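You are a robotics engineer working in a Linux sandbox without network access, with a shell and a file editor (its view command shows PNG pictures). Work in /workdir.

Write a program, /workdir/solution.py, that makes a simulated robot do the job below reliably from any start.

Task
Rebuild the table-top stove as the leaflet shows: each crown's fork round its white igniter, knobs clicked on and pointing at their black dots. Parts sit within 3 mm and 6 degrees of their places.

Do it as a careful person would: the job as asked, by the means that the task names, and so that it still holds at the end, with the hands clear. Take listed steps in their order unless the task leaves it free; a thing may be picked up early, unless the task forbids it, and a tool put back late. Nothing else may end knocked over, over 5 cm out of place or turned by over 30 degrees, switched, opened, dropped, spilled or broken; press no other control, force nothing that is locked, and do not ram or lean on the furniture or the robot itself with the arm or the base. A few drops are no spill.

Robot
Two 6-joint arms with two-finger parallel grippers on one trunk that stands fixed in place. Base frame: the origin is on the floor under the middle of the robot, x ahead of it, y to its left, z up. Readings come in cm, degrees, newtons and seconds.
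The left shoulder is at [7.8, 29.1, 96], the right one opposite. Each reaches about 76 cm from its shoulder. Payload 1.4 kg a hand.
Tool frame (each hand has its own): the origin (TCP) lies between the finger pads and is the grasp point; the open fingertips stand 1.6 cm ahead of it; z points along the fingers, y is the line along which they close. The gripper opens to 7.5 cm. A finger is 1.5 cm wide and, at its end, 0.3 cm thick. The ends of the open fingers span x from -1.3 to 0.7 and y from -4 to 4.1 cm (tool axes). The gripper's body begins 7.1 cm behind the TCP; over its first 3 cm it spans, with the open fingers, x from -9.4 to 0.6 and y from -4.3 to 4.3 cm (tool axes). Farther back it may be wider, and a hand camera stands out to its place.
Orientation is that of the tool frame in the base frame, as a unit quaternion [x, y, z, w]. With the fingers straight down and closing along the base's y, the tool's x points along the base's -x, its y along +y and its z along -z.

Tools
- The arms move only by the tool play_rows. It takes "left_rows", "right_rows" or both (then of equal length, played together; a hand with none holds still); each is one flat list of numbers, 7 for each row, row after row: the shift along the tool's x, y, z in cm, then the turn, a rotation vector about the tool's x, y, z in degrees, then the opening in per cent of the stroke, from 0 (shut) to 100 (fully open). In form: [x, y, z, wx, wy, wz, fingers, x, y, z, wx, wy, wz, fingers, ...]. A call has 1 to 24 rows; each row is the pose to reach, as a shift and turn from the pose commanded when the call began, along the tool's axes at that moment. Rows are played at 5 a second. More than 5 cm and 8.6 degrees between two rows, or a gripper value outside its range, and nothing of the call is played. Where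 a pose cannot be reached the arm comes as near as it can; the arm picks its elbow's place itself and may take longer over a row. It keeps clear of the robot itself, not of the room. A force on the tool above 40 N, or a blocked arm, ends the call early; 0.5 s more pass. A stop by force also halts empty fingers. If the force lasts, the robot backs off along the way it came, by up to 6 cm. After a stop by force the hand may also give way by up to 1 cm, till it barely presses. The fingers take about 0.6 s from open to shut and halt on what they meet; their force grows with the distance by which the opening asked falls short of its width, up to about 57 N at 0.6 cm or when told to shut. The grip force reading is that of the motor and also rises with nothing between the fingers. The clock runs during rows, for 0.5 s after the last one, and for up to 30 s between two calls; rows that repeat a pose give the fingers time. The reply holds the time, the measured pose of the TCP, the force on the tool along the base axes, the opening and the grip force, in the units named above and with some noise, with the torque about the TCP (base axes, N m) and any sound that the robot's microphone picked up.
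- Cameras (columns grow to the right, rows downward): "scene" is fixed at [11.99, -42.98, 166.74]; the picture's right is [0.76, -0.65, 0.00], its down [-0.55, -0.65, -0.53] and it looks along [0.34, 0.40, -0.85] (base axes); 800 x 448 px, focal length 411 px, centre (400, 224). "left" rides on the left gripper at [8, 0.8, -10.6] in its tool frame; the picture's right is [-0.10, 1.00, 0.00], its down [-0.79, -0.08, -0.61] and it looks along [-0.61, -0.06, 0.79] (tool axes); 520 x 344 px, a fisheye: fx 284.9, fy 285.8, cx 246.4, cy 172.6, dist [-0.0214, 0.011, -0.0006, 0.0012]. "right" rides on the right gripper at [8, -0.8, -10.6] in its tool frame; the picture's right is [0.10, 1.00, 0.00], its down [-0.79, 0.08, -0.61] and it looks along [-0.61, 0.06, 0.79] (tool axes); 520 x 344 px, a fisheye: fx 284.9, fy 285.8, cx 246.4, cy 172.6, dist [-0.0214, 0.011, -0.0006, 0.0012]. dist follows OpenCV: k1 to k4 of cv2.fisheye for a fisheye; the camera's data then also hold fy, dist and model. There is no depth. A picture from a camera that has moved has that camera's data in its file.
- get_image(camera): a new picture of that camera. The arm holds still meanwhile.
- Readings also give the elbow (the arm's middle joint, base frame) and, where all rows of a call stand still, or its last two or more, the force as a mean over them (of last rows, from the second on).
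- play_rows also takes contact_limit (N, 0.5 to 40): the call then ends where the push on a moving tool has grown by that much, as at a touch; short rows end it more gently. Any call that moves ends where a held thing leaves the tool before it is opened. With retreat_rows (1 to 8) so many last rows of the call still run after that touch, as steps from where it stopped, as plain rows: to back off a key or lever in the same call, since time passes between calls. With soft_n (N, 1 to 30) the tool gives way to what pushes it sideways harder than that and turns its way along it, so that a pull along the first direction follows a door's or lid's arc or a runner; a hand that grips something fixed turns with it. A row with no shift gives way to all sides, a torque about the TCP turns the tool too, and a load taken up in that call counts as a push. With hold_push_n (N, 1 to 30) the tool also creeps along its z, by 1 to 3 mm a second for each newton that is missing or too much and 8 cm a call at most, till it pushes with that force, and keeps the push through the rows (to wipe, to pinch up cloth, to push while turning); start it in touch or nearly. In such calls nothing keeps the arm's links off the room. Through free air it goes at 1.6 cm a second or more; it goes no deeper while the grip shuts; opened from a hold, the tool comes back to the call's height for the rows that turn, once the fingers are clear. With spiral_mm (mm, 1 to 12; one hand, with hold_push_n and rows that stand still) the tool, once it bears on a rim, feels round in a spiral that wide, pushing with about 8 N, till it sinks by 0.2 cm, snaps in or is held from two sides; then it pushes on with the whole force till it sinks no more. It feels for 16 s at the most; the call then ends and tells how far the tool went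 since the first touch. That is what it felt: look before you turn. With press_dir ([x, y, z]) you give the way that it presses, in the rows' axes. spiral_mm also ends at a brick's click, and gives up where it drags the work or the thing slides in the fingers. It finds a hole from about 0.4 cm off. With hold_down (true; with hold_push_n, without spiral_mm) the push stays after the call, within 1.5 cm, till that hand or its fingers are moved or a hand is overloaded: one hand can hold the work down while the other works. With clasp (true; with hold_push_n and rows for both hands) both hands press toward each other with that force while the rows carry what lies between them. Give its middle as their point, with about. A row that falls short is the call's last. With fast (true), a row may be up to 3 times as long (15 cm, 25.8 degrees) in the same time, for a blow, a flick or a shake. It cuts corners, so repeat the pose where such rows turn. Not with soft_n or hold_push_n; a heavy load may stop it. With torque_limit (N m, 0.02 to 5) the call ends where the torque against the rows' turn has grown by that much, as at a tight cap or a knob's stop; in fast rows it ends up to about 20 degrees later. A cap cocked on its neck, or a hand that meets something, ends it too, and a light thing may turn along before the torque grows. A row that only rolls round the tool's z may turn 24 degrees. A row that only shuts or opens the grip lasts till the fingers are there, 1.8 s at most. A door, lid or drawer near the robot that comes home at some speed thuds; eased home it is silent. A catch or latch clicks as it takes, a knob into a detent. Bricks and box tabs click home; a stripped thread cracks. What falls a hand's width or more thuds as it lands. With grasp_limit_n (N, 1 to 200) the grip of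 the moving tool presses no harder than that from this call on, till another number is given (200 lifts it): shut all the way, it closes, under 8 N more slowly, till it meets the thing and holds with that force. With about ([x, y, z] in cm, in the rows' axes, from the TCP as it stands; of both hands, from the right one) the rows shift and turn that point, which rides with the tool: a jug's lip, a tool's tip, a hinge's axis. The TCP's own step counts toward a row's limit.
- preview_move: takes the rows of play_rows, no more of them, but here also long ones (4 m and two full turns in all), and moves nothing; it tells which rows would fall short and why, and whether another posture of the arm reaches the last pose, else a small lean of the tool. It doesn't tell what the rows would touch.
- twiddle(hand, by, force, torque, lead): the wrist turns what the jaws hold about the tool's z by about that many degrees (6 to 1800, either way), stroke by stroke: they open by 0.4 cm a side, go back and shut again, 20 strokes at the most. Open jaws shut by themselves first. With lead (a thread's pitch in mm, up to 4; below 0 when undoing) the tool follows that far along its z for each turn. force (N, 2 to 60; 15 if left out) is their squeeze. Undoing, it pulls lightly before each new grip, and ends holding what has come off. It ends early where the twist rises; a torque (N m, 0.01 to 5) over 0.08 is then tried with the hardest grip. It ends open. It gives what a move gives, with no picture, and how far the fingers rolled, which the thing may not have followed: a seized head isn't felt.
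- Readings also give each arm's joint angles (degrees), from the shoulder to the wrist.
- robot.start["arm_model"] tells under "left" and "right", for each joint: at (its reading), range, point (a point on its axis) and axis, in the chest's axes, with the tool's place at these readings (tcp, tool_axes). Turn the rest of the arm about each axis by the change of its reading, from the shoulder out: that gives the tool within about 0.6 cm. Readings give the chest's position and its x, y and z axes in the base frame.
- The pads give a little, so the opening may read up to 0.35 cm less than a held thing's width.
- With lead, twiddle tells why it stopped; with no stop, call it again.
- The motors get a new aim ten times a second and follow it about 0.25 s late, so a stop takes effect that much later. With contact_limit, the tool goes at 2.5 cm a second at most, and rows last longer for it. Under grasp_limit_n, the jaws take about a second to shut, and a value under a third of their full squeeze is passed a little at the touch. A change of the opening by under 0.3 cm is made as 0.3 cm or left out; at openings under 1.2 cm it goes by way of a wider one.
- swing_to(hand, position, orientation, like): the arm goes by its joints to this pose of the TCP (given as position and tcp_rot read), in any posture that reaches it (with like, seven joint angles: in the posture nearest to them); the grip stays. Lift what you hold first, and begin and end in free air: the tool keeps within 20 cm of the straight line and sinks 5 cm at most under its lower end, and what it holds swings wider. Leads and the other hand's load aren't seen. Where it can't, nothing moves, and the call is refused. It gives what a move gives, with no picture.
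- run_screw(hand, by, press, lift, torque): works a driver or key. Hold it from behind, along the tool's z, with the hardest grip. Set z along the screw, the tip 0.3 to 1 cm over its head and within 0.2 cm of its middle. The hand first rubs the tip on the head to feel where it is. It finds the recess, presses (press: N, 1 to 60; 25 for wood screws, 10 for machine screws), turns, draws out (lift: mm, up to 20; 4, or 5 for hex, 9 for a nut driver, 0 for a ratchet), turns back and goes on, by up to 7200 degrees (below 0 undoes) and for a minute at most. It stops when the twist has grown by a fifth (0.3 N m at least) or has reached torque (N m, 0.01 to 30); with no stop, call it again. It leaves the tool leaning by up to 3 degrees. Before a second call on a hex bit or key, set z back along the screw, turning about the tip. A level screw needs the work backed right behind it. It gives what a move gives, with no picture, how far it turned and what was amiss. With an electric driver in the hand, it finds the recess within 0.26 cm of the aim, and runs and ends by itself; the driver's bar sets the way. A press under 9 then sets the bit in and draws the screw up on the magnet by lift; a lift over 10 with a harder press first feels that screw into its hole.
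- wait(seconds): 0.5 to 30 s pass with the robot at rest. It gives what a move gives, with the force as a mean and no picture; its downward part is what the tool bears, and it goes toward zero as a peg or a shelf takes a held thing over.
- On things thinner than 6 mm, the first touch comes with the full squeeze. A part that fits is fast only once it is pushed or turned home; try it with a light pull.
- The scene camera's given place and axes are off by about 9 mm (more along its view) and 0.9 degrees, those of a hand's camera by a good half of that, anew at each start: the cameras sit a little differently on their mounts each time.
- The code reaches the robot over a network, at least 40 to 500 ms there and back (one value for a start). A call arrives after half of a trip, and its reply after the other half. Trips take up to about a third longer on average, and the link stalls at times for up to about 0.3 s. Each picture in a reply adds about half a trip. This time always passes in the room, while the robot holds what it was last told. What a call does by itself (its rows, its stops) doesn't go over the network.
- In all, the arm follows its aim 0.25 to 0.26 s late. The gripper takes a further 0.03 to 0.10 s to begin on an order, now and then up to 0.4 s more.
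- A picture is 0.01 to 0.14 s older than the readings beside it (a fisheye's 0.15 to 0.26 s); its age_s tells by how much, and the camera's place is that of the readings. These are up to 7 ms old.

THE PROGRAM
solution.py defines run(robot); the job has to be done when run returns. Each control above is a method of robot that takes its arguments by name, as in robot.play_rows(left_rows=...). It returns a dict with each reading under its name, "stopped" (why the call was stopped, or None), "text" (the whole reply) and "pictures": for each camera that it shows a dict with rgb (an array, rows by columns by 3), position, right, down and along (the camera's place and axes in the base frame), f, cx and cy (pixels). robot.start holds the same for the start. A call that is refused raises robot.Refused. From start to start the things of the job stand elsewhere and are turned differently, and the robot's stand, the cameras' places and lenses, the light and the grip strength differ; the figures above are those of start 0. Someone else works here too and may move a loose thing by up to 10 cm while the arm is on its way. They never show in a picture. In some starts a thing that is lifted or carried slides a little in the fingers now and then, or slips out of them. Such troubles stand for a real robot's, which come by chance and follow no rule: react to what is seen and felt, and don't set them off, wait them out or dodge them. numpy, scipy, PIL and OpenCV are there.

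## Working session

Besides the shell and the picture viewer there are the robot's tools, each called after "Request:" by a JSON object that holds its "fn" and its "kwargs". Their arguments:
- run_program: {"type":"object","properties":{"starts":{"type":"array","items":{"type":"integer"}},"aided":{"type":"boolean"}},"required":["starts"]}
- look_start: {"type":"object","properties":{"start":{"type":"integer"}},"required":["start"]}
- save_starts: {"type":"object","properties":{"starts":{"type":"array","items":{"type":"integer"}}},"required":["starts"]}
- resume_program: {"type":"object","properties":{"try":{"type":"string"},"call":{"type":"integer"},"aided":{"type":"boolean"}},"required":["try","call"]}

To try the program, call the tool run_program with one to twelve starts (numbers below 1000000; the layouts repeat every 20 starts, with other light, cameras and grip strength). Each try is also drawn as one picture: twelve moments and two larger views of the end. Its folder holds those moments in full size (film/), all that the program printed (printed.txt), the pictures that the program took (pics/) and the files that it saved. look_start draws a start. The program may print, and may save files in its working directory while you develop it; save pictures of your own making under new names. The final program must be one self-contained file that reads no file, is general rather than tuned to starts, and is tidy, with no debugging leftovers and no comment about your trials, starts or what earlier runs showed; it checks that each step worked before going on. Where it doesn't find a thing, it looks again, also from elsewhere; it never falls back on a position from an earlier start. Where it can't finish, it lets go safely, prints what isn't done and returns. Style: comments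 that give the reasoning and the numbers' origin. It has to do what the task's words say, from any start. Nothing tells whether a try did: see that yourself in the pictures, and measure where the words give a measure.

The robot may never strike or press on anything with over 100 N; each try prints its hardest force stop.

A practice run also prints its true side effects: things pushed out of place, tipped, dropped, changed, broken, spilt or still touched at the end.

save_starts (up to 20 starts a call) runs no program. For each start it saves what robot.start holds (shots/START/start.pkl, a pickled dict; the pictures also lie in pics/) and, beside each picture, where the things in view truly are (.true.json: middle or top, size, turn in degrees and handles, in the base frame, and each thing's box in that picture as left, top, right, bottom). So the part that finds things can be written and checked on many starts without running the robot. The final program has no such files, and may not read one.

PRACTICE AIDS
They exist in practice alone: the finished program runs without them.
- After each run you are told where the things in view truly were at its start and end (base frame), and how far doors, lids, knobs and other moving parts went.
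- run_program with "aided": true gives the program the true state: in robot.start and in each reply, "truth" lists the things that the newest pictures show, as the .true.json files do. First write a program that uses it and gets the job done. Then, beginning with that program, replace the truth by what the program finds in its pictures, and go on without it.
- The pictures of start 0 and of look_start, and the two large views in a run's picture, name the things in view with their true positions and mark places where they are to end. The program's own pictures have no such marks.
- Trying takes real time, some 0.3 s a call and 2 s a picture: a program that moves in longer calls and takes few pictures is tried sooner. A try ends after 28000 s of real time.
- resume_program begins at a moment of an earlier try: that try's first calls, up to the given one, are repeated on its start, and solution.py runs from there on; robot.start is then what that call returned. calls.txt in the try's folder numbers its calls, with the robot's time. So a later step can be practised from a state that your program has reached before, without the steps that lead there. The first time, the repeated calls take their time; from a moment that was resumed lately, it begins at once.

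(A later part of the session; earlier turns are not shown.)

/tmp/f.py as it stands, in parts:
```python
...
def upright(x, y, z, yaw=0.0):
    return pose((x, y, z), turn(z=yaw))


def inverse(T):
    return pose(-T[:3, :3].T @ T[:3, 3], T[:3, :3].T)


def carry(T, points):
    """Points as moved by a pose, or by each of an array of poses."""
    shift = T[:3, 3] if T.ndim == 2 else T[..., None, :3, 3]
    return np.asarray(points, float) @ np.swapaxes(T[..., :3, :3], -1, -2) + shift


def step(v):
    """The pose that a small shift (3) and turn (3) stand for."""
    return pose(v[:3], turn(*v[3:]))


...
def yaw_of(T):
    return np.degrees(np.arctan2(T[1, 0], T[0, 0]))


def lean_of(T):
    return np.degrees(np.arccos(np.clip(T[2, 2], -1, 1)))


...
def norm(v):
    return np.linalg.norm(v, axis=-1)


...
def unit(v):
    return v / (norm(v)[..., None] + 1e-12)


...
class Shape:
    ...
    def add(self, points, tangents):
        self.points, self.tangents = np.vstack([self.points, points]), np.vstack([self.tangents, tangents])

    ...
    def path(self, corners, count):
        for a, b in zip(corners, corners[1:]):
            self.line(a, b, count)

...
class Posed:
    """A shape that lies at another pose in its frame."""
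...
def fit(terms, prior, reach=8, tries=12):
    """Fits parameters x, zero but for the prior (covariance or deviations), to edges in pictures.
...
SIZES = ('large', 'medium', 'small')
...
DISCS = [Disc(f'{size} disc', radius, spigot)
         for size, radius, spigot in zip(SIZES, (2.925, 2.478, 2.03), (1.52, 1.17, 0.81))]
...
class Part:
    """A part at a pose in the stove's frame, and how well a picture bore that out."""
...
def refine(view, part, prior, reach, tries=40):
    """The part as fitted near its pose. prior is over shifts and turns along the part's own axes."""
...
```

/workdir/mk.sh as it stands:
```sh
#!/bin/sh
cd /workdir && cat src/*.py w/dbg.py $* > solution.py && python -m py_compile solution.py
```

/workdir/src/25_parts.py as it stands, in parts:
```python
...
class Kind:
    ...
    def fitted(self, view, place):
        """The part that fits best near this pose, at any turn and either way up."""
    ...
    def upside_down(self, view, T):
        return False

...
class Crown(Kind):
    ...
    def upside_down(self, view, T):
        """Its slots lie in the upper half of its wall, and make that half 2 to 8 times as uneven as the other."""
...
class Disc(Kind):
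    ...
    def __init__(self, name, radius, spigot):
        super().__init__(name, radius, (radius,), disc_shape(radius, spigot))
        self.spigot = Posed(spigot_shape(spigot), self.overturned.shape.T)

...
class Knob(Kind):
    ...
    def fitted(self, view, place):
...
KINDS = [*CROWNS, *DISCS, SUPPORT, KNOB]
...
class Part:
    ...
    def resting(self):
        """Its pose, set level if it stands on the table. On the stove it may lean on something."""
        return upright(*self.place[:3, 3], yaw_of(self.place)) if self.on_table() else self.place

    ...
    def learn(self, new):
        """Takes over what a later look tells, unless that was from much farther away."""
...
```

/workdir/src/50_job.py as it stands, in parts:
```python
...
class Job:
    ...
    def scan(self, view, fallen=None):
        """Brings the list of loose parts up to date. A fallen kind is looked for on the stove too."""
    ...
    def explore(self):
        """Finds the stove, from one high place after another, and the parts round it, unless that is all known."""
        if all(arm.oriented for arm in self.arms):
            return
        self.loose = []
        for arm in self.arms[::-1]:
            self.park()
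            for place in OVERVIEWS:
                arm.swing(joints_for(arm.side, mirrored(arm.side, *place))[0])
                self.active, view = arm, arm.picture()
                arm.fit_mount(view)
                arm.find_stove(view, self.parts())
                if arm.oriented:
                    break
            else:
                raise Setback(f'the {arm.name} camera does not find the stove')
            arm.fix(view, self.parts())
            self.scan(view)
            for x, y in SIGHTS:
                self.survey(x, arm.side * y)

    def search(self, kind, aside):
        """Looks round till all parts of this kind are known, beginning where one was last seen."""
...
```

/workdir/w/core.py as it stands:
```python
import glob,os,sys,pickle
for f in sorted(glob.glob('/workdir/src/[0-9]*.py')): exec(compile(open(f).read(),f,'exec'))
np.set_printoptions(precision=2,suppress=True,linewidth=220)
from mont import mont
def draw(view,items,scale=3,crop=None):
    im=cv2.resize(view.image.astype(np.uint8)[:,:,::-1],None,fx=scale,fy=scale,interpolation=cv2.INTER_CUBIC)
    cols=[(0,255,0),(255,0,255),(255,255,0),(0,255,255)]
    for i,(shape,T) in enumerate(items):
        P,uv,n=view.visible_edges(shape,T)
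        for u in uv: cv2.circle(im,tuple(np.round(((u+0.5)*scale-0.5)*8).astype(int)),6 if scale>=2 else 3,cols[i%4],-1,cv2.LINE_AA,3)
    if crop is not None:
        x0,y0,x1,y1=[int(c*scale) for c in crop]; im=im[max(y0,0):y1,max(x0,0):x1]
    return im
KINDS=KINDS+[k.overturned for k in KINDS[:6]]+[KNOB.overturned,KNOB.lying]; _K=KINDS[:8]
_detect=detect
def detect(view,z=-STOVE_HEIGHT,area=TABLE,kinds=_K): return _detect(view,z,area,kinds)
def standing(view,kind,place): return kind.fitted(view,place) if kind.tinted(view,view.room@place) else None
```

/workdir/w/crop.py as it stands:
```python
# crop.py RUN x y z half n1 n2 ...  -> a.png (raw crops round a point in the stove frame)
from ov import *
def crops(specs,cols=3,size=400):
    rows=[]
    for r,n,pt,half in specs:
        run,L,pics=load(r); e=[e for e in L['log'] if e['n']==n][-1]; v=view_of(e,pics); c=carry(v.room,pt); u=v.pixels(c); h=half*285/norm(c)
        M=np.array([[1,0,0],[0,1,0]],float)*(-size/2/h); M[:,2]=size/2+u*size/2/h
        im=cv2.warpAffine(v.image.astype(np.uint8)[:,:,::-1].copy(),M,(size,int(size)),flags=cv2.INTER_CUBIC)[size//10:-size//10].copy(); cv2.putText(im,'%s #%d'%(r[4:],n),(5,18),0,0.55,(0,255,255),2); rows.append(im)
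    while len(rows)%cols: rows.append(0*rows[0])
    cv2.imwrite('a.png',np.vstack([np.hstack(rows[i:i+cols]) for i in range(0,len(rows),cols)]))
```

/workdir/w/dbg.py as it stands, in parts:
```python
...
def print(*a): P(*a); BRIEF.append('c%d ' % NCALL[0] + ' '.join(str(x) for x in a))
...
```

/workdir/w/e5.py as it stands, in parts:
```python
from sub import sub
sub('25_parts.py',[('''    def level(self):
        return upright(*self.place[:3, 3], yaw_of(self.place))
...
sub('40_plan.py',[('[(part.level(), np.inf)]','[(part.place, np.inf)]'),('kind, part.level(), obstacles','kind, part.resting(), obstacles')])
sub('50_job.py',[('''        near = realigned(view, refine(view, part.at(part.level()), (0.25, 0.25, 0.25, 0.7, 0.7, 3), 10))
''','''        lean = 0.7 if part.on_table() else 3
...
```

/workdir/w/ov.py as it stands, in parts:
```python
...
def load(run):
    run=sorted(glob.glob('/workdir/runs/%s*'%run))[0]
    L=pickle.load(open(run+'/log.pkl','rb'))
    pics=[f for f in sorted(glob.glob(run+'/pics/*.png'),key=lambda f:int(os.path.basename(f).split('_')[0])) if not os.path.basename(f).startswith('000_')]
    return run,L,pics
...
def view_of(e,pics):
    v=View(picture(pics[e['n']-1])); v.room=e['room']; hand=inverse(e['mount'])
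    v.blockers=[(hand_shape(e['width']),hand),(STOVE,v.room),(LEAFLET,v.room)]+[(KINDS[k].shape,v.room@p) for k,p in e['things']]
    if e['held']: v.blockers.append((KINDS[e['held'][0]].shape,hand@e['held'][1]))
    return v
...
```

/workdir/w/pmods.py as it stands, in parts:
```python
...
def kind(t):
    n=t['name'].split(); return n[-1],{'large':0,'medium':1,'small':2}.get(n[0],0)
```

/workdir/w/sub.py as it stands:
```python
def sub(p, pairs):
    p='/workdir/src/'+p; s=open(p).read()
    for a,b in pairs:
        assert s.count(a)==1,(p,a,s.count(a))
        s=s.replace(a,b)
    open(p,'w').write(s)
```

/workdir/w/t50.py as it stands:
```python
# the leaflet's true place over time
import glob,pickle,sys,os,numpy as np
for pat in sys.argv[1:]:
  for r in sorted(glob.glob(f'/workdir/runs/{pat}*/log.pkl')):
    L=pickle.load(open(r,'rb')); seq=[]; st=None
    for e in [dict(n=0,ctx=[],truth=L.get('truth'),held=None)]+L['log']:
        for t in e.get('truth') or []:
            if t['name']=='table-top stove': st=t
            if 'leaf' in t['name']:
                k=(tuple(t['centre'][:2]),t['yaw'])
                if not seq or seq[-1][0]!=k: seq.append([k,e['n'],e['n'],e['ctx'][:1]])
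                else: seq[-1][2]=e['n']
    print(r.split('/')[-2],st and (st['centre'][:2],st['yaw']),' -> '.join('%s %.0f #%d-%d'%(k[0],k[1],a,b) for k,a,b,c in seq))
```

Request:
{"fn": "run_program", "kwargs": {"starts": [40,62,43,44,48,50,51,56,58,49], "aided": true}}

```text
start 40: the program ran to its end; ended at 1095 s after 738 calls; force stops 0; side effects: none; picture: runs/037_start40/film.png
truly, at the start (base frame, cm): table-top stove middle [60.2, 2.4, 77.4], turned -90.0 degrees; large burner crown middle [41.9, 14.1, 74.8], turned -141.0 degrees; large burner disc middle [56.9, -27.7, 74.6], turned -79.0 degrees; pan support middle [63.3, 34.8, 76.1], turned 157.0 degrees; small burner crown middle [40.8, -2.6, 74.8], turned 164.0 degrees; small burner disc middle [54.3, -35.8, 74.6], turned 89.0 degrees; pan support middle [72.9, -30.4, 76.1], turned -98.0 degrees; medium burner crown middle [43.7, 5.0, 74.8], turned 89.0 degrees; medium burner disc middle [43.0, -26.6, 74.6], turned -151.0 degrees; pan support middle [46.3, 37.1, 76.1], turned -97.0 degrees; red stove knob middle [41.0, 23.2, 75.2], turned -104.0 degrees; red stove knob middle [40.6, -10.1, 75.2], turned -109.0 degrees; red stove knob middle [42.6, -16.7, 75.2], turned -49.0 degrees
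truly, at the end (base frame, cm): table-top stove middle [60.2, 2.4, 77.4], turned -90.0 degrees; large burner crown middle [62.5, 16.4, 80.2], turned -91.0 degrees; large burner disc middle [63.2, 16.4, 81.0], turned -19.0 degrees; pan support middle [63.1, 16.3, 80.9], turned 90.0 degrees; small burner crown middle [62.6, 2.4, 80.2], turned -90.0 degrees; small burner disc middle [63.3, 2.4, 81.0], turned 133.0 degrees; pan support middle [63.3, -11.6, 80.9], turned -90.0 degrees; medium burner crown middle [62.6, -11.7, 80.2], turned -89.0 degrees; medium burner disc middle [63.1, -11.7, 81.0], turned -135.0 degrees; pan support middle [63.1, 2.4, 80.9], turned -180.0 degrees; red stove knob middle [52.6, 16.3, 80.2], turned -91.0 degrees; red stove knob middle [52.6, 2.3, 80.2], turned -90.0 degrees; red stove knob middle [52.6, -11.7, 80.2], turned -89.0 degrees
c247 STOP row 9 (right hand): held thing left tool; commande | c277 fingers do not get to the medium disc. | c303 fingers do not get to the medium disc. | c311 medium disc is not where it was. | c340 fingers do not get to the medium disc. | c366 fingers do not get to the medium disc. | c392 fingers do not get to the medium disc. | c406 medium disc is not where it was.
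calls 738 pics 164 robot time 1095.1 real 2261

start 62: the program ran to its end; ended at 762 s after 545 calls; force stops 0; side effects: none; picture: runs/037_start62/film.png
truly, at the start (base frame, cm): table-top stove middle [56.6, 5.3, 77.4], turned -91.0 degrees; large burner crown middle [40.2, 17.3, 74.8], turned 0.0 degrees; large burner disc middle [52.7, -32.9, 74.6], turned -106.0 degrees; pan support middle [60.6, 37.3, 76.1], turned 130.0 degrees; small burner crown middle [35.9, 0.5, 74.8], turned -89.0 degrees; small burner disc middle [46.6, -23.0, 74.6], turned -58.0 degrees; pan support middle [67.1, -28.1, 76.1], turned -117.0 degrees; medium burner crown middle [40.0, 8.0, 74.8], turned 82.0 degrees; medium burner disc middle [43.7, -33.1, 74.6], turned 161.0 degrees; pan support middle [40.9, 39.0, 76.1], turned -129.0 degrees; red stove knob middle [33.3, 26.7, 75.2], turned -79.0 degrees; red stove knob middle [39.4, -9.8, 75.2], turned 62.0 degrees; red stove knob middle [39.6, -22.8, 75.2], turned -18.0 degrees
truly, at the end (base frame, cm): table-top stove middle [56.6, 5.3, 77.4], turned -91.0 degrees; large burner crown middle [59.2, 19.3, 80.2], turned -91.0 degrees; large burner disc middle [59.8, 19.2, 81.0], turned -75.0 degrees; pan support middle [59.6, 19.3, 80.9], turned 89.0 degrees; small burner crown middle [58.9, 5.2, 80.2], turned -92.0 degrees; small burner disc middle [59.6, 5.3, 81.0], turned -43.0 degrees; pan support middle [59.3, -8.7, 80.9], turned -91.0 degrees; medium burner crown middle [58.7, -8.8, 80.2], turned -90.0 degrees; medium burner disc middle [59.3, -8.8, 81.0], turned -154.0 degrees; pan support middle [59.4, 5.3, 80.9], turned 180.0 degrees; red stove knob middle [49.1, 19.4, 80.2],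 turned -92.0 degrees; red stove knob middle [49.0, 5.4, 80.2], turned -90.0 degrees; red stove knob middle [48.8, -8.6, 80.2], turned -90.0 degrees

calls 545 pics 122 robot time 762.3 real 1810

start 43: the program ran to its end; ended at 775 s after 563 calls; force stops 0; side effects: none; picture: runs/037_start43/film.png
truly, at the start (base frame, cm): table-top stove middle [60.4, -1.9, 77.4], turned -89.0 degrees; large burner crown middle [42.4, 9.4, 74.8], turned -60.0 degrees; large burner disc middle [51.9, -31.5, 74.6], turned -87.0 degrees; pan support middle [70.6, 28.4, 76.1], turned -1.0 degrees; small burner crown middle [40.0, -7.5, 74.8], turned -81.0 degrees; small burner disc middle [52.7, -41.1, 74.6], turned 74.0 degrees; pan support middle [66.7, -33.6, 76.1], turned 125.0 degrees; medium burner crown middle [41.2, 0.4, 74.8], turned 93.0 degrees; medium burner disc middle [40.2, -36.7, 74.6], turned -139.0 degrees; pan support middle [54.3, 31.9, 76.1], turned -89.0 degrees; red stove knob middle [40.5, 23.7, 75.2], turned -21.0 degrees; red stove knob middle [40.4, -15.7, 75.2], turned -118.0 degrees; red stove knob middle [44.6, -29.1, 75.2], turned -179.0 degrees
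truly, at the end (base frame, cm): table-top stove middle [60.4, -1.9, 77.4], turned -89.0 degrees; large burner crown middle [62.5, 12.2, 80.2], turned -90.0 degrees; large burner disc middle [63.0, 12.2, 81.0], turned -57.0 degrees; pan support middle [63.3, -1.7, 80.9], turned 1.0 degrees; small burner crown middle [62.8, -1.8, 80.2], turned -89.0 degrees; small burner disc middle [63.4, -1.7, 81.0], turned 134.0 degrees; pan support middle [63.6, -15.8, 80.9], turned -180.0 degrees; medium burner crown middle [63.0, -15.8, 80.2], turned -89.0 degrees; medium burner disc middle [63.6, -15.8, 81.0], turned -79.0 degrees; pan support middle [63.0, 12.2, 80.9], turned -179.0 degrees; red stove knob middle [52.5, 12.0, 80.2], turned -88.0 degrees; red stove knob middle [52.8, -2.0, 80.2], turned -88.0 degrees; red stove knob middle [53.0, -16.0, 80.2], turned -89.0 degrees
c516 knob does not lie as it was seen before.
calls 563 pics 126 robot time 775.2 real 1887

start 44: the program ran to its end; ended at 739 s after 525 calls; force stops 0; side effects: none; picture: runs/037_start44/film.png
truly, at the start (base frame, cm): table-top stove middle [55.8, 0.1, 77.4], turned -90.0 degrees; large burner crown middle [38.3, 9.5, 74.8], turned -167.0 degrees; large burner disc middle [46.1, -28.2, 74.6], turned 109.0 degrees; pan support middle [70.4, 32.9, 76.1], turned 97.0 degrees; small burner crown middle [39.3, -9.0, 74.8], turned -143.0 degrees; small burner disc middle [54.4, -35.6, 74.6], turned 166.0 degrees; pan support middle [72.4, -35.0, 76.1], turned -35.0 degrees; medium burner crown middle [38.7, 1.0, 74.8], turned 91.0 degrees; medium burner disc middle [40.3, -38.5, 74.6], turned 156.0 degrees; pan support middle [41.3, 35.6, 76.1], turned -155.0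 degrees; red stove knob middle [40.5, 23.0, 75.2], turned 34.0 degrees; red stove knob middle [35.7, -16.7, 75.2], turned -101.0 degrees; red stove knob middle [36.6, -30.3, 75.2], turned 143.0 degrees
truly, at the end (base frame, cm): table-top stove middle [55.8, 0.1, 77.4], turned -90.0 degrees; large burner crown middle [58.2, 14.1, 80.2], turned -91.0 degrees; large burner disc middle [58.9, 14.1, 81.0], turned 123.0 degrees; pan support middle [58.7, 0.0, 80.9], turned 90.0 degrees; small burner crown middle [58.2, 0.1, 80.2], turned -90.0 degrees; small burner disc middle [58.8, 0.1, 81.0], turned -134.0 degrees; pan support middle [58.6, -14.0, 80.9], turned 0.0 degrees; medium burner crown middle [58.1, -13.9, 80.2], turned -90.0 degrees; medium burner disc middle [58.7, -13.9, 81.0], turned -159.0 degrees; pan support middle [58.7, 14.0, 80.9], turned 180.0 degrees; red stove knob middle [48.2, 0.1, 80.2], turned -89.0 degrees; red stove knob middle [48.2, 14.1, 80.2], turned -93.0 degrees; red stove knob middle [48.1, -13.9, 80.2], turned -91.0 degrees
c261 small disc does not lie as it was seen before.
calls 525 pics 119 robot time 738.6 real 1796

start 48: the program ran to its end; ended at 756 s after 545 calls; force stops 0; side effects: none; picture: runs/037_start48/film.png
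truly, at the start (base frame, cm): table-top stove middle [60.0, -1.0, 77.4], turned -90.0 degrees; large burner crown middle [42.2, 11.0, 74.8], turned 135.0 degrees; large burner disc middle [48.8, -27.8, 74.6], turned -85.0 degrees; pan support middle [63.3, 31.8, 76.1], turned -135.0 degrees; small burner crown middle [41.3, -8.8, 74.8], turned -53.0 degrees; small burner disc middle [54.0, -36.7, 74.6], turned 24.0 degrees; pan support middle [66.3, -33.0, 76.1], turned -160.0 degrees; medium burner crown middle [41.8, -1.5, 74.8], turned 90.0 degrees; medium burner disc middle [39.0, -37.0, 74.6], turned -133.0 degrees; pan support middle [44.7, 33.8, 76.1], turned 92.0 degrees; red stove knob middle [41.4, 20.9, 75.2], turned -16.0 degrees; red stove knob middle [40.1, -15.6, 75.2], turned -105.0 degrees; red stove knob middle [40.6, -26.5, 75.2], turned -67.0 degrees
truly, at the end (base frame, cm): table-top stove middle [60.0, -1.0, 77.4], turned -90.0 degrees; large burner crown middle [62.4, 13.0, 80.2], turned -91.0 degrees; large burner disc middle [63.0, 13.0, 81.0], turned -114.0 degrees; pan support middle [63.0, 13.0, 80.9], turned 180.0 degrees; small burner crown middle [62.4, -1.0, 80.2], turned -90.0 degrees; small burner disc middle [62.9, -1.0, 81.0], turned 69.0 degrees; pan support middle [62.9, -15.0, 80.9], turned -90.0 degrees; medium burner crown middle [62.4, -15.0, 80.2], turned -89.0 degrees; medium burner disc middle [62.9, -14.9, 81.0], turned -74.0 degrees; pan support middle [63.0, -1.0, 80.9], turned 0.0 degrees; red stove knob middle [52.4, 13.0, 80.2], turned -90.0 degrees; red stove knob middle [52.4, -1.0, 80.2], turned -89.0 degrees; red stove knob middle [52.4, -15.0, 80.2], turned -90.0 degrees

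calls 545 pics 123 robot time 755.7 real 1777

start 50: the program ran to its end; ended at 740 s after 531 calls; force stops 0; side effects: none; picture: runs/037_start50/film.png
truly, at the start (base frame, cm): table-top stove middle [61.2, -11.4, 77.4], turned -93.0 degrees; large burner crown middle [41.7, -1.5, 74.8], turned 147.0 degrees; large burner disc middle [47.7, -48.4, 74.6], turned 77.0 degrees; pan support middle [72.2, 21.6, 76.1], turned -88.0 degrees; small burner crown middle [43.5, -22.4, 74.8], turned -17.0 degrees; small burner disc middle [39.9, -44.4, 74.6], turned -98.0 degrees; pan support middle [66.0, -44.7, 76.1], turned -39.0 degrees; medium burner crown middle [42.2, -11.1, 74.8], turned 109.0 degrees; medium burner disc middle [51.0, -39.5, 74.6], turned -38.0 degrees; pan support middle [53.1, 23.0, 76.1], turned 6.0 degrees; red stove knob middle [44.8, 11.8, 75.2], turned -166.0 degrees; red stove knob middle [37.3, -28.9, 75.2], turned 169.0 degrees; red stove knob middle [44.4, -31.7, 75.2], turned -132.0 degrees
truly, at the end (base frame, cm): table-top stove middle [61.2, -11.4, 77.4], turned -93.0 degrees; large burner crown middle [64.2, 2.5, 80.2], turned -92.0 degrees; large burner disc middle [64.8, 2.6, 81.0], turned 152.0 degrees; pan support middle [64.1, -11.6, 80.9], turned -93.0 degrees; small burner crown middle [63.5, -11.5, 80.2], turned -92.0 degrees; small burner disc middle [64.1, -11.5, 81.0], turned -23.0 degrees; pan support middle [63.5, -25.4, 80.9], turned -3.0 degrees; medium burner crown middle [62.9, -25.4, 80.2], turned -92.0 degrees; medium burner disc middle [63.5, -25.4, 81.0], turned -23.0 degrees; pan support middle [64.7, 2.4, 80.9], turned -3.0 degrees; red stove knob middle [54.2,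 3.0, 80.2], turned -93.0 degrees; red stove knob middle [52.9, -25.0, 80.2], turned -92.0 degrees; red stove knob middle [53.6, -11.0, 80.2], turned -92.0 degrees

calls 531 pics 120 robot time 739.5 real 1783

start 51: the program ran to its end; ended at 756 s after 492 calls; force stops 0; side effects: none; picture: runs/037_start51/film.png
truly, at the start (base frame, cm): table-top stove middle [56.4, -6.1, 77.4], turned -91.0 degrees; large burner crown middle [38.0, 3.0, 74.8], turned -163.0 degrees; large burner disc middle [51.1, -34.8, 74.6], turned -124.0 degrees; pan support middle [65.8, 27.7, 76.1], turned 138.0 degrees; small burner crown middle [40.3, -13.6, 74.8], turned -159.0 degrees; small burner disc middle [40.5, -41.7, 74.6], turned -46.0 degrees; pan support middle [64.6, -37.0, 76.1], turned 88.0 degrees; medium burner crown middle [37.7, -6.1, 74.8], turned 91.0 degrees; medium burner disc middle [47.7, -44.9, 74.6], turned 96.0 degrees; pan support middle [41.1, 26.0, 76.1], turned -39.0 degrees; red stove knob middle [38.1, 11.7, 75.2], turned -75.0 degrees; red stove knob middle [34.5, -21.6, 75.2], turned 106.0 degrees; red stove knob middle [38.2, -31.9, 75.2], turned -20.0 degrees
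truly, at the end (base frame, cm): table-top stove middle [56.4, -6.1, 77.4], turned -91.0 degrees; large burner crown middle [58.9, 7.9, 80.2], turned -91.0 degrees; large burner disc middle [59.6, 7.9, 81.0], turned -110.0 degrees; pan support middle [59.6, 7.9, 80.9], turned 90.0 degrees; small burner crown middle [58.8, -6.1, 80.2], turned -90.0 degrees; small burner disc middle [59.4, -6.1, 81.0], turned 30.0 degrees; pan support middle [59.2, -20.1, 80.9], turned 179.0 degrees; medium burner crown middle [58.6, -20.2, 80.2], turned -91.0 degrees; medium burner disc middle [59.3, -20.2, 81.0], turned 142.0 degrees; pan support middle [59.4, -6.1, 80.9], turned -90.0 degrees; red stove knob middle [48.9, 8.0, 80.2], turned -92.0 degrees; red stove knob middle [48.8, -6.0, 80.2], turned -90.0 degrees; red stove knob middle [48.7, -20.0, 80.2], turned -91.0 degrees

calls 492 pics 113 robot time 755.9 real 1781

start 56: the program ran to its end; ended at 797 s after 558 calls; force stops 0; side effects: none; picture: runs/037_start56/film.png
truly, at the start (base frame, cm): table-top stove middle [56.5, -8.5, 77.4], turned -91.0 degrees; large burner crown middle [35.7, 2.3, 74.8], turned -163.0 degrees; large burner disc middle [35.2, -40.6, 74.6], turned -116.0 degrees; pan support middle [62.2, 25.4, 76.1], turned -86.0 degrees; small burner crown middle [35.7, -15.8, 74.8], turned -46.0 degrees; small burner disc middle [46.2, -43.2, 74.6], turned 44.0 degrees; pan support middle [67.2, -40.9, 76.1], turned 43.0 degrees; medium burner crown middle [34.7, -5.7, 74.8], turned 92.0 degrees; medium burner disc middle [47.0, -35.8, 74.6], turned 177.0 degrees; pan support middle [43.4, 27.1, 76.1], turned -128.0 degrees; red stove knob middle [40.4, 12.5,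 75.2], turned 150.0 degrees; red stove knob middle [41.1, -28.6, 75.2], turned -69.0 degrees; red stove knob middle [31.9, -31.1, 75.2], turned 148.0 degrees
truly, at the end (base frame, cm): table-top stove middle [56.5, -8.5, 77.4], turned -91.0 degrees; large burner crown middle [59.3, 5.5, 80.2], turned -91.0 degrees; large burner disc middle [59.9, 5.5, 81.0], turned -25.0 degrees; pan support middle [59.4, -8.7, 80.9], turned -91.0 degrees; small burner crown middle [58.9, -8.5, 80.2], turned -91.0 degrees; small burner disc middle [59.5, -8.5, 81.0], turned 160.0 degrees; pan support middle [59.1, -22.5, 80.9], turned 89.0 degrees; medium burner crown middle [58.6, -22.5, 80.2], turned -91.0 degrees; medium burner disc middle [59.2, -22.5, 81.0], turned 177.0 degrees; pan support middle [59.7, 5.5, 80.9], turned 179.0 degrees; red stove knob middle [49.2, 5.7, 80.2], turned -93.0 degrees; red stove knob middle [48.6, -22.3, 80.2], turned -91.0 degrees; red stove knob middle [48.9, -8.3, 80.2], turned -91.0 degrees
c263 SOUND heard: thud | c263 STOP row 11 (right hand): held thing left tool; command
calls 558 pics 126 robot time 796.5 real 1939

start 58: the program ran to its end; ended at 877 s after 606 calls; force stops 0; side effects: none; picture: runs/037_start58/film.png
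truly, at the start (base frame, cm): table-top stove middle [59.9, -12.2, 77.4], turned -92.0 degrees; large burner crown middle [41.8, -1.5, 74.8], turned -163.0 degrees; large burner disc middle [45.7, -38.7, 74.6], turned -1.0 degrees; pan support middle [65.1, 22.0, 76.1], turned -29.0 degrees; small burner crown middle [42.9, -19.0, 74.8], turned -26.0 degrees; small burner disc middle [43.1, -46.4, 74.6], turned 64.0 degrees; pan support middle [74.3, -46.1, 76.1], turned 71.0 degrees; medium burner crown middle [43.0, -11.6, 74.8], turned 95.0 degrees; medium burner disc middle [52.9, -47.5, 74.6], turned -169.0 degrees; pan support middle [48.2, 23.2, 76.1], turned 169.0 degrees; red stove knob middle [41.7, 10.2, 75.2], turned 64.0 degrees; red stove knob middle [40.5, -27.4, 75.2], turned -105.0 degrees; red stove knob middle [38.4, -34.6, 75.2], turned 3.0 degrees
truly, at the end (base frame, cm): table-top stove middle [59.9, -12.2, 77.4], turned -92.0 degrees; large burner crown middle [62.9, 1.7, 80.2], turned -92.0 degrees; large burner disc middle [63.6, 1.7, 81.0], turned 44.0 degrees; pan support middle [63.4, 1.6, 80.9], turned -93.0 degrees; small burner crown middle [62.3, -12.4, 80.2], turned -92.0 degrees; small burner disc middle [63.0, -12.4, 81.0], turned 140.0 degrees; pan support middle [62.8, -12.4, 80.9], turned 88.0 degrees; medium burner crown middle [61.7, -26.3, 80.2], turned -92.0 degrees; medium burner disc middle [62.4, -26.4, 81.0], turned -124.0 degrees; pan support middle [62.3, -26.4, 80.9], turned 177.0 degrees; red stove knob middle [52.4, -11.9, 80.2], turned -94.0 degrees; red stove knob middle [52.9, 2.1, 80.2], turned -91.0 degrees; red stove knob middle [51.8, -25.9, 80.2], turned -92.0 degrees
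c44 STOP row 1 (right hand): held thing left tool; commanded | c212 large disc does not lie as it was seen before. | c223 large disc is not where it was.
calls 606 pics 138 robot time 876.6 real 2033

start 49: the program ran to its end; ended at 1237 s after 695 calls; force stops 0; side effects: none; picture: runs/037_start49/film.png
truly, at the start (base frame, cm): table-top stove middle [66.1, -12.0, 77.4], turned -91.0 degrees; large burner crown middle [47.2, -1.1, 74.8], turned -155.0 degrees; large burner disc middle [55.0, -41.5, 74.6], turned -66.0 degrees; pan support middle [71.1, 22.5, 76.1], turned -103.0 degrees; small burner crown middle [49.7, -21.7, 74.8], turned 139.0 degrees; small burner disc middle [56.2, -49.8, 74.6], turned 8.0 degrees; pan support middle [72.4, -44.5, 76.1], turned -21.0 degrees; medium burner crown middle [47.9, -11.2, 74.8], turned 178.0 degrees; medium burner disc middle [42.3, -47.3, 74.6], turned 69.0 degrees; pan support middle [51.8, 20.1, 76.1], turned -51.0 degrees; red stove knob middle [49.1, 7.4, 75.2], turned -51.0 degrees; red stove knob middle [42.2, -29.3, 75.2], turned 75.0 degrees; red stove knob middle [49.1, -33.4, 75.2], turned -47.0 degrees
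truly, at the end (base frame, cm): table-top stove middle [66.1, -12.0, 77.4], turned -91.0 degrees; large burner crown middle [68.8, 2.0, 80.2], turned -91.0 degrees; large burner disc middle [69.4, 2.0, 81.0], turned -36.0 degrees; pan support middle [69.1, -12.1, 80.9], turned 179.0 degrees; small burner crown middle [68.5, -12.0, 80.2], turned -90.0 degrees; small burner disc middle [69.1, -11.9, 81.0], turned 68.0 degrees; pan support middle [68.8, -26.1, 80.9], turned -1.0 degrees; medium burner crown middle [68.4, -26.0, 80.2], turned -90.0 degrees; medium burner disc middle [69.0, -26.0, 81.0], turned 114.0 degrees; pan support middle [69.4, 2.0, 80.9], turned -91.0 degrees; red stove knob middle [58.7, 2.1, 80.2], turned -92.0 degrees; red stove knob middle [58.5, -11.9, 80.2], turned -91.0 degrees; red stove knob middle [58.3, -25.9, 80.2], turned -91.0 degrees
c98 medium crown does not lie as it was seen before. | c199 STOP row 5 (right hand): held thing left tool; commande | c487 STOP row 5 (left hand): held thing left tool; commanded | c605 knob does not lie as it was seen before.
calls 695 pics 154 robot time 1236.8 real 2612
```

```bash
cd /workdir/w && python t50.py 037 | cut -c1-100; sed -n '/STOP row 9/,/SITS medium disc/p' ../runs/037_start40/log.txt | grep -v "press\|explore\|clear_hand" | cut -c1-125 | head -48
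```

```text
037_start40 ([60.2, 2.4], -90.0) (83.1, 1.3) -91 #2-164
037_start43 ([60.4, -1.9], -89.0) (84.4, -1.0) -90 #2-126
037_start44 ([55.8, 0.1], -90.0) (78.8, 1.2) -88 #2-119
037_start48 ([60.0, -1.0], -90.0) (83.2, 0.1) -90 #2-123
037_start49 ([66.1, -12.0], -91.0) (89.4, -12.4) -90 #2-154
037_start50 ([61.2, -11.4], -93.0) (84.4, -11.0) -90 #2-120
037_start51 ([56.4, -6.1], -91.0) (79.4, -6.0) -90 #2-113
037_start56 ([56.5, -8.5], -91.0) (79.4, -6.0) -90 #2-126
037_start58 ([59.9, -12.2], -92.0) (84.4, -11.0) -90 #2-138
037_start62 ([56.6, 5.3], -91.0) (79.4, 4.0) -90 #2-122
  STOP row 9 (right hand): held thing left tool; commanded pose is now measured one
  Setback: the right arm did not get there: stopped in row 9 (right hand): the held thing left the tool; the commanded pose i
survey c249 [ -5. -23.   0.]
  #58 c253 fix 0.57/741 d0.36
  loose 8 k(-20,-12) k(-18,-19) sd(-6,-38) k(-19,21) ps(13,-33) ps(-14,35) ps(3,32) md(-7,-29)
TAKE medium disc right [ -6.63 -28.65  -4.82] tilt 35 head 14 cost 3.3 final c253
  #59 c256 fix 0.53/547 d0.29
  loose 8 k(-20,-12) k(-18,-19) sd(-6,-38) k(-19,21) ps(13,-33) ps(-14,35) ps(3,32) md(-7,-29)
  close [ -6.47 -28.76  -5.21] 0.0 miss [ 0.55 -0.31 -4.88]
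  #60 c259 fix 0.53/400 d0.25
  close [ -6.38 -28.7   -5.22] 0.0 miss [ 0.31  0.   -0.47]
  #61 c265 fix 0.54/421 d0.25
  close [ -6.35 -28.63  -5.24] 0.0 miss [ 0.15  0.02 -0.45]
  #62 c271 fix 0.49/357 d0.17
  close [ -6.29 -28.62  -5.25] 0.0 miss [ 0.17  0.03 -0.46]
  #63 c277 fix 0.51/356 d0.14
  close [ -6.28 -28.59  -5.27] 0.0 miss [ 0.16  0.03 -0.46]
  Setback: the fingers do not get to the medium disc.
TAKE medium disc right [ -6.28 -28.59  -5.27] tilt 35 head 0 cost 3.3 final c279
  #64 c282 fix 0.64/319 d0.46
  loose 8 k(-20,-12) k(-18,-19) sd(-6,-38) k(-19,21) ps(13,-33) ps(-14,35) ps(3,32) md(-6,-29)
  close [ -6.33 -28.7   -5.26] 0.0 miss [ 0.07  0.36 -3.47]
  #65 c285 fix 0.54/252 d0.18
  close [ -6.34 -28.63  -5.25] 0.0 miss [ 0.21  0.15 -0.44]
  #66 c291 fix 0.54/243 d0.17
  close [ -6.28 -28.57  -5.29] 0.0 miss [ 0.21  0.15 -0.42]
  #67 c297 fix 0.55/231 d0.11
  close [ -6.26 -28.57  -5.28] 0.0 miss [ 0.2   0.15 -0.43]
  #68 c303 fix 0.54/231 d0.12
  close [ -6.25 -28.57  -5.3 ] 0.0 miss [ 0.21  0.15 -0.43]
  Setback: the fingers do not get to the medium disc.
TAKE medium disc right [ -6.25 -28.57  -5.3 ] tilt 35 head 30 cost 3.3 final c305
  #69 c308 fix NO 0.44/526 d0.22 marks 0.51/472 d0.40
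  loose 8 k(-20,-12) k(-18,-19) sd(-6,-38) k(-19,21) ps(13,-33) ps(-14,35) ps(3,32) md(-6,-29)
  close [ -6.3  -28.94  -5.02] 0.0 miss [-0.16 -0.56 -3.68]
  #70 c311 fix 0.47/446 d0.90
  Setback: the medium disc is not where it was.
survey c313 [ -6. -29.   0.]
  #71 c316 fix 0.61/627 d0.43
  loose 8 k(-20,-12) k(-18,-19) sd(-6,-38) k(-19,21) ps(13,-33) ps(-14,35) ps(3,32) md(-7,-29)
TAKE medium disc right [ -6.55 -28.82  -4.84] tilt 35 head 44 cost 3.4 final c316
  #72 c319 fix 0.49/383 d0.51
  loose 8 k(-20,-12) k(-18,-19) sd(-6,-38) k(-19,21) ps(12,-33) ps(-14,35) ps(3,32) md(-7,-29)
  close [ -6.53 -28.75  -5.18] -0.0 miss [-0.11 -0.47 -4.88]
  #73 c322 fix 0.46/242 d0.16
  close [ -6.42 -28.79  -5.28] -0.0 miss [ 0.1  -0.   -0.44]
  #74 c328 fix 0.53/273 d0.20
  close [ -6.32 -28.7   -5.32] -0.0 miss [ 0.03  0.01 -0.48]
```

```bash
cd /workdir/w && sed -n '/STOP row 9/,/SITS medium disc/p' ../runs/037_start40/log.txt | grep "TAKE\|Setback\|tip" | cut -c1-125 | tail -9; python - <<'EOF'
from crop import *
r='037_start40'; run,L,pics=load(r); k=DISCS[1]
for n in (58,59,60,64,69,71,72,77,82,87,88,89,90):
    e=[e for e in L['log'] if e['n']==n][-1]; e2=dict(e); e2['things']=[t for t in e['things'] if norm(t[1][:2,3]-(-6.5,-28.7))>2]; v=view_of(e2,pics)
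    t=[t for t in e['truth'] if 'medium burner disc' in t['name']]
    pl=refine(v,Part(k,upright(-6.6,-28.7,-4.75)),(0.4,0.4,0.1,0.3,0.3,0.01),6,16); T=v.room@pl.place
    m=fit([(v,s,lambda x:T@step(x)) for s in (k.overturned.shape,k.spigot)],(0.5,0.5,0.1,1,1,0.01),8,16)
    eye=inverse(T)[:3,3]
    print(n,t and t[0]['tilt'],'d%.0f el%.0f'%(norm(eye),np.degrees(np.arcsin(unit(eye)[2]))),'up %.2f'%pl.support,'over',m.support,m.count)
crops([(r,n,(-6.5,-28.7,-4.2),4) for n in (58,59,60,69,71,72)])
EOF
```

```text
TAKE medium disc right [ -6.22 -28.52  -5.34] tilt 35 head 59 cost 3.5 final c342
  Setback: the fingers do not get to the medium disc.
TAKE medium disc right [ -6.32 -28.27  -5.3 ] tilt 35 head 74 cost 3.7 final c368
  Setback: the fingers do not get to the medium disc.
TAKE medium disc right [ -6.41 -28.89  -5.29] tilt 35 head 89 cost 4.0 final c394
  Setback: the medium disc is not where it was.
TAKE overturned medium disc right [ -6.58 -28.85  -4.78] tilt 48 head 15 cost 11.4 final c414
tip_over c425 
TAKE medium disc right [-12.24 -31.95  -4.77] tilt 35 head 0 cost 3.3 final c435
58 180 d28 el66 up 0.70 over [0.69 0.38] [125  46]
59 180 d17 el38 up 0.58 over [0.6  0.61] [124  39]
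60 180 d15 el23 up 0.35 over [0.58 0.71] [120  36]
64 180 d16 el35 up 0.61 over [0.61 0.64] [124  38]
69 180 d16 el36 up 0.77 over [0.57 0.63] [123  38]
71 180 d29 el69 up 0.67 over [0.7  0.37] [125  45]
72 180 d17 el39 up 0.67 over [0.61 0.61] [124  39]
77 180 d16 el37 up 0.69 over [0.6  0.52] [124  39]
82 180 d16 el36 up 0.69 over [0.6  0.56] [123  38]
87 180 d16 el34 up 0.28 over [0.56 0.68] [124  38]
88 180 d15 el19 up 0.26 over [0.23 0.29] [116  36]
89 180 d14 el22 up 0.21 over [0.44 0.57] [120  37]
90 180 d28 el69 up 0.62 over [0.66 0.31] [127  46]
```

View /workdir/w/a.png

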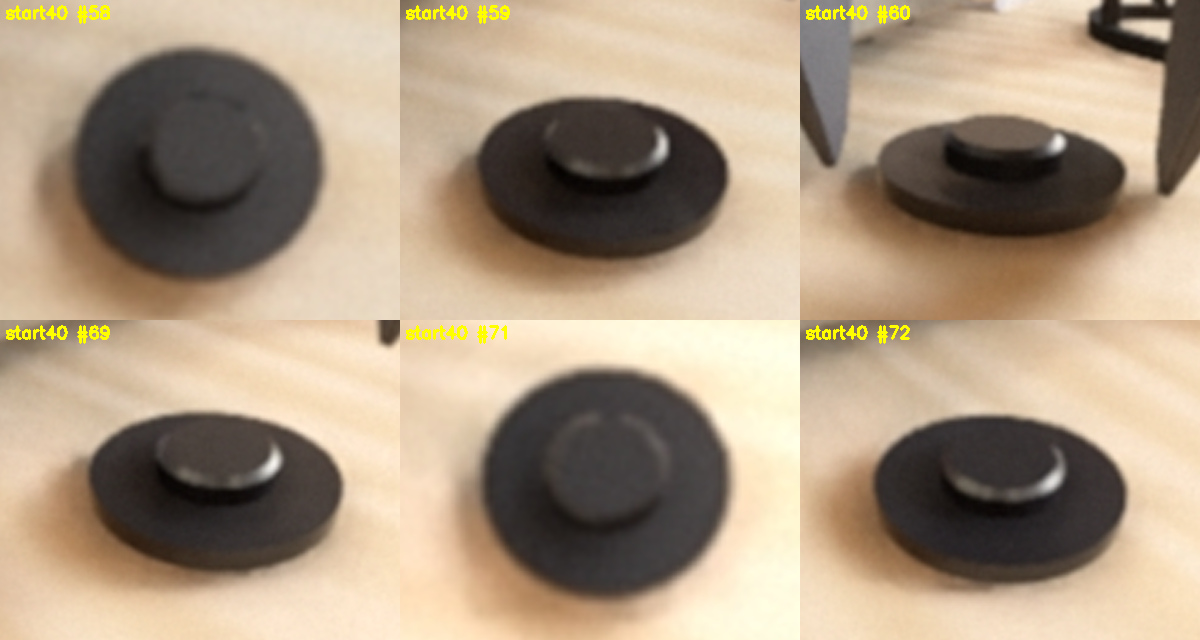

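```bash
cd /workdir/w && grep -A9 "TAKE overturned medium disc" ../runs/037_start40/log.txt | grep "close\|#" | cut -c1-100; grep -h -A9 "TAKE overturned .* disc" ../runs/0[12]*/log.txt | grep "close\|TAKE" | cut -c1-70 | head -20; cat > t85.py <<'EOF'
# upside_down of discs in all pictures where a loose disc is near
from ov import *
rows=[]
for r in sorted(glob.glob('/workdir/runs/0*')):
    r=os.path.basename(r)
    if r[:3] not in sys.argv[1:]: continue
    try: run,L,pics=load(r)
    except Exception: continue
    sts=[t for x in L['log'] for t in x.get('truth') or [] if t['name']=='table-top stove']
    if not sts: continue
    W=inverse(upright(*sts[0]['centre'][:2],78.75,sts[0]['yaw']+90)); seen=set()
    for e in L['log']:
        if e['held'] or e['n'] in seen or not e.get('truth') or 'seat' in e['ctx']: continue
        seen.add(e['n']); v=None
        for t in e['truth']:
            if 'disc' not in t['name']: continue
            c=carry(W,t['centre']); k=DISCS[SIZES.index(t['name'].split()[0])]
            eye=inverse(e['room'])[:3,3]-c
            if c[2]>-3.5 or norm(eye)>(24 if t['tilt']<90 else 40): continue
            e2=dict(e); e2['things']=[x for x in e['things'] if norm(x[1][:2,3]-c[:2])>2]; v=view_of(e2,pics)
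            pl=refine(v,Part(k,upright(*c[:2],-4.75)),(0.4,0.4,0.25,0.5,0.5,0.01),10,24); T=v.room@pl.place
            if pl.shown<0.8: continue
            m=fit([(v,s,lambda x:T@step(x)) for s in (k.overturned.shape,k.spigot)],(0.5,0.5,0.3,1,1,0.01),12,24)
            T0=v.room@upright(*pl.place[:2,3],-4.75)
            m0=fit([(v,s,lambda x:T0@step(x)) for s in (k.overturned.shape,k.spigot)],(0.5,0.5,0.1,1,1,0.01),8,16)
            rows.append((r,e['n'],t['tilt'],norm(eye),np.degrees(np.arcsin(unit(eye)[2])),pl.support,pl.place[2,3]+4.75,*m0.support,m0.count[1],*m.support,pl.place[2,3]+4.75+m.x[2]))
pickle.dump(rows,open('discs_%s.pkl'%sys.argv[1],'wb'))
EOF
(python t85.py 037 013 016 > o1.txt 2>&1 & python t85.py 029 023 020 021 022 019 > o2.txt 2>&1; wait); cat o1.txt o2.txt; python - <<'EOF'
import pickle,numpy as np
np.set_printoptions(precision=2,suppress=True,linewidth=200)
R=pickle.load(open('discs_037.pkl','rb'))+pickle.load(open('discs_029.pkl','rb')); X=np.array([r[2:] for r in R],float)
print('cols: d el up z over0 spig0 cnt over spig zover')
for nm,sel in (('upright',X[:,0]<90),('overturned',X[:,0]>90)):
    for lo,hi in ((-10,15),(15,28),(28,50),(50,90)):
        x=X[sel&(X[:,2]>=lo)&(X[:,2]<hi)][:,3:]
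        if len(x): print(nm,lo,hi,len(x),'min',x.min(0),'\n     med',np.median(x,0),'max',x.max(0))
EOF
```

```text
  #92 c417 fix 0.52/466 d0.08
  close [ -6.37 -28.6   -4.89] -0.0 miss [ 0.34  0.38 -4.59]
  #93 c420 fix NO 0.85/69 d0.35 marks 0.58/445 d0.24
  close [ -6.4  -28.6   -4.86] -0.0 miss [-0.3   0.04 -0.65]
  #94 c423 fix NO 0.78/66 d0.35 marks 0.60/412 d0.10
  close [ -6.46 -28.62  -4.85] -0.0 miss [-0.07 -0.05 -0.01]
TAKE overturned medium disc right [-12.08 -38.52  -4.75] tilt 48 head 
  close [-12.21 -38.28  -4.93] -0.0 miss [ 0.09  0.13 -4.59]
  close [-12.22 -38.31  -4.98] 0.0 miss [ 0.24 -0.01 -0.15]
  close [-12.25 -38.33  -4.96] 0.0 miss [-0.12  0.05  0.03]
cols: d el up z over0 spig0 cnt over spig zover
upright -10 15 293 min [ 0.27 -0.41  0.18  0.01 33.    0.21  0.01 -0.55] 
     med [ 0.59  0.03  0.35  0.17 35.    0.47  0.17  0.34] max [ 0.76  0.3   0.68  0.41 45.    0.68  0.53  0.65]
upright 15 28 406 min [ 0.13 -0.41  0.11  0.01 34.    0.16  0.01 -0.54] 
     med [ 0.65  0.02  0.42  0.12 36.    0.48  0.1   0.32] max [ 0.84  0.45  0.6   0.38 39.    0.63  0.33  0.76]
upright 28 50 514 min [ 0.28 -0.42  0.19  0.01 33.    0.24  0.01 -0.48] 
     med [ 0.76  0.01  0.47  0.1  39.    0.51  0.11  0.29] max [ 0.9   0.29  0.62  0.38 46.    0.63  0.38  0.73]
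upright 50 90 65 min [ 0.73 -0.32  0.32  0.02 44.    0.47  0.03 -0.03] 
     med [ 0.78  0.03  0.46  0.08 45.    0.52  0.07  0.31] max [ 0.88  0.3   0.53  0.24 46.    0.6   0.19  0.64]
overturned -10 15 3 min [ 0.33 -0.26  0.54  0.59 35.    0.54  0.59 -0.11] 
     med [ 0.33 -0.03  0.57  0.6  35.    0.58  0.6  -0.09] max [ 0.69 -0.    0.8   0.87 36.    0.81  0.87  0.02]
overturned 15 28 58 min [ 0.25 -0.56  0.19  0.23 36.    0.27  0.13 -0.65] 
     med [ 0.64 -0.36  0.61  0.68 36.    0.61  0.68 -0.04] max [ 0.83  0.39  0.71  0.77 37.    0.71  0.76  0.58]
overturned 28 50 16 min [ 0.75 -0.47  0.57  0.52 36.    0.57  0.52 -0.18] 
     med [ 0.8  -0.4   0.64  0.69 38.5   0.64  0.69 -0.06] max [ 0.9  -0.15  0.73  0.82 46.    0.73  0.8   0.12]
overturned 50 90 10 min [ 0.7  -0.38  0.61  0.31 45.    0.62  0.31 -0.43] 
     med [ 0.79 -0.2   0.69  0.49 45.5   0.72  0.48 -0.16] max [ 0.9  -0.07  0.81  0.74 46.    0.81  0.74  0.02]
```

```bash
cd /workdir/w && cat > e6.py <<'EOF'
from sub import sub
sub('25_parts.py',[('''        self.spigot = Posed(''','''        self.overturned.least = 0.5  # its spigot sets it apart
        self.spigot = Posed(''')])
sub('50_job.py',[('''        self.scan(view)
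        if part not in self.loose or''','''        self.scan(view)
        # From above, a disc's spigot may not show, and the search passes over what is seen too flatly.
        if kind is kind.proper and kind.upside_down(view, view.room @ part.place):
            part.learn(kind.fitted(view, part.resting()))
        if part not in self.loose or''')])
EOF
python e6.py && cat > t86.py <<'EOF'
from ov import *
import collections
st=collections.Counter(); bad=[]
for r in sorted(glob.glob('/workdir/runs/0*')):
    r=os.path.basename(r)
    if r[:3] not in sys.argv[1:]: continue
    run,L,pics=load(r); prev=None
    for e in L['log']:
        first=e['ctx']==['take'] and (prev is None or prev['ctx']!=['take']); prev=e
        if not first or len(e.get('found',[]))!=1: continue
        k,pl=e['found'][0]
        if k>5: continue
        e2=dict(e); e2['things']=[x for x in e['things'] if norm(x[1][:2,3]-pl[:2,3])>2]; v=view_of(e2,pics); pl=upright(*pl[:2,3],-4.75 if pl[2,3]<-3 else pl[2,3],yaw_of(pl))
        u=bool(KINDS[k].upside_down(v,v.room@pl)); st[KINDS[k].name.split()[1],u]+=1
        if u: bad.append((r,e['n'],KINDS[k].name,KINDS[k].fitted(v,pl).kind.name))
print(st,bad)
EOF
(python t86.py 037 035 034 > o1.txt 2>&1 & python t86.py 029 023 027 > o2.txt 2>&1; wait); cat o1.txt o2.txt | cut -c1-900
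```

```text
Counter({('crown', False): 77, ('disc', False): 59, ('disc', True): 2}) [('037_start40', 59, 'medium disc', 'overturned medium disc'), ('037_start40', 72, 'medium disc', 'overturned medium disc')]
Counter({('crown', False): 100, ('disc', False): 85, ('crown', True): 5}) [('027_start6', 50, 'small crown', 'overturned small crown'), ('027_start6', 64, 'small crown', 'overturned small crown'), ('027_start6', 73, 'small crown', 'overturned small crown'), ('027_start6', 83, 'small crown', 'overturned small crown'), ('027_start6', 127, 'small crown', 'small crown')]
```

```bash
cd /workdir/w && python - <<'EOF'
from ov import *
run,L,pics=load('027_start6')
for n in (50,64,73,83,127):
    e=[e for e in L['log'] if e['n']==n][-1]; print(n,[(t['centre'],t['tilt']) for t in e['truth'] if 'small burner crown' in t['name']],round(180-lean_of(e['tool'])))
EOF
grep "TAKE\|Setback\|SITS" ../runs/037_start58/log.txt | cut -c1-120 | sed -n '1,14p'
```

```text
50 [] 40
64 [([58.8, -0.7, 80.4], 176)] 40
73 [([58.7, -0.8, 80.2], 180)] 42
83 [([58.8, -1.0, 80.2], 180)] 39
127 [([58.8, -1.0, 80.2], 180)] 40
TAKE large crown right [-18.35   9.41  -4.72] tilt 46 head -40 cost 8.2 final c31
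  Setback: the right arm did not get there: stopped in row 1 (right hand): the held thing left the tool; the commanded p
TAKE large crown right [-18.63   7.99  -4.73] tilt 46 head -24 cost 9.9 final c51
  SITS large crown 0.66 [ 0.03 -0.    0.28  0.08]
TAKE medium crown right [-17.56  -0.23  -4.65] tilt 14 head 40 cost 8.6 [-17.   4.] c102
TAKE medium crown right [-16.81   4.19  -4.75] tilt 25 head 75 cost 2.2 final c119
  SITS medium crown 0.82 [0.07 0.01 0.33 0.2 ]
TAKE small crown right [-16.56  -6.89  -4.75] tilt 35 head 65 cost 3.7 final c164
  SITS small crown 0.80 [ 0.01  0.03  0.19 -0.33]
  SITS medium crown 0.81 [0.07 0.   0.19 0.12]
  SITS small crown 0.80 [ 0.04  0.01  0.1  -0.31]
  SITS large crown 0.85 [ 0.03 -0.01  0.15  1.11]
TAKE large disc right [-13.19 -27.08  -4.74] tilt 46 head 14 cost 7.0 final c208
  Setback: the large disc does not lie as it was seen before.
```

```bash
cd /workdir && ./mk.sh
```

```text
(no output)
```

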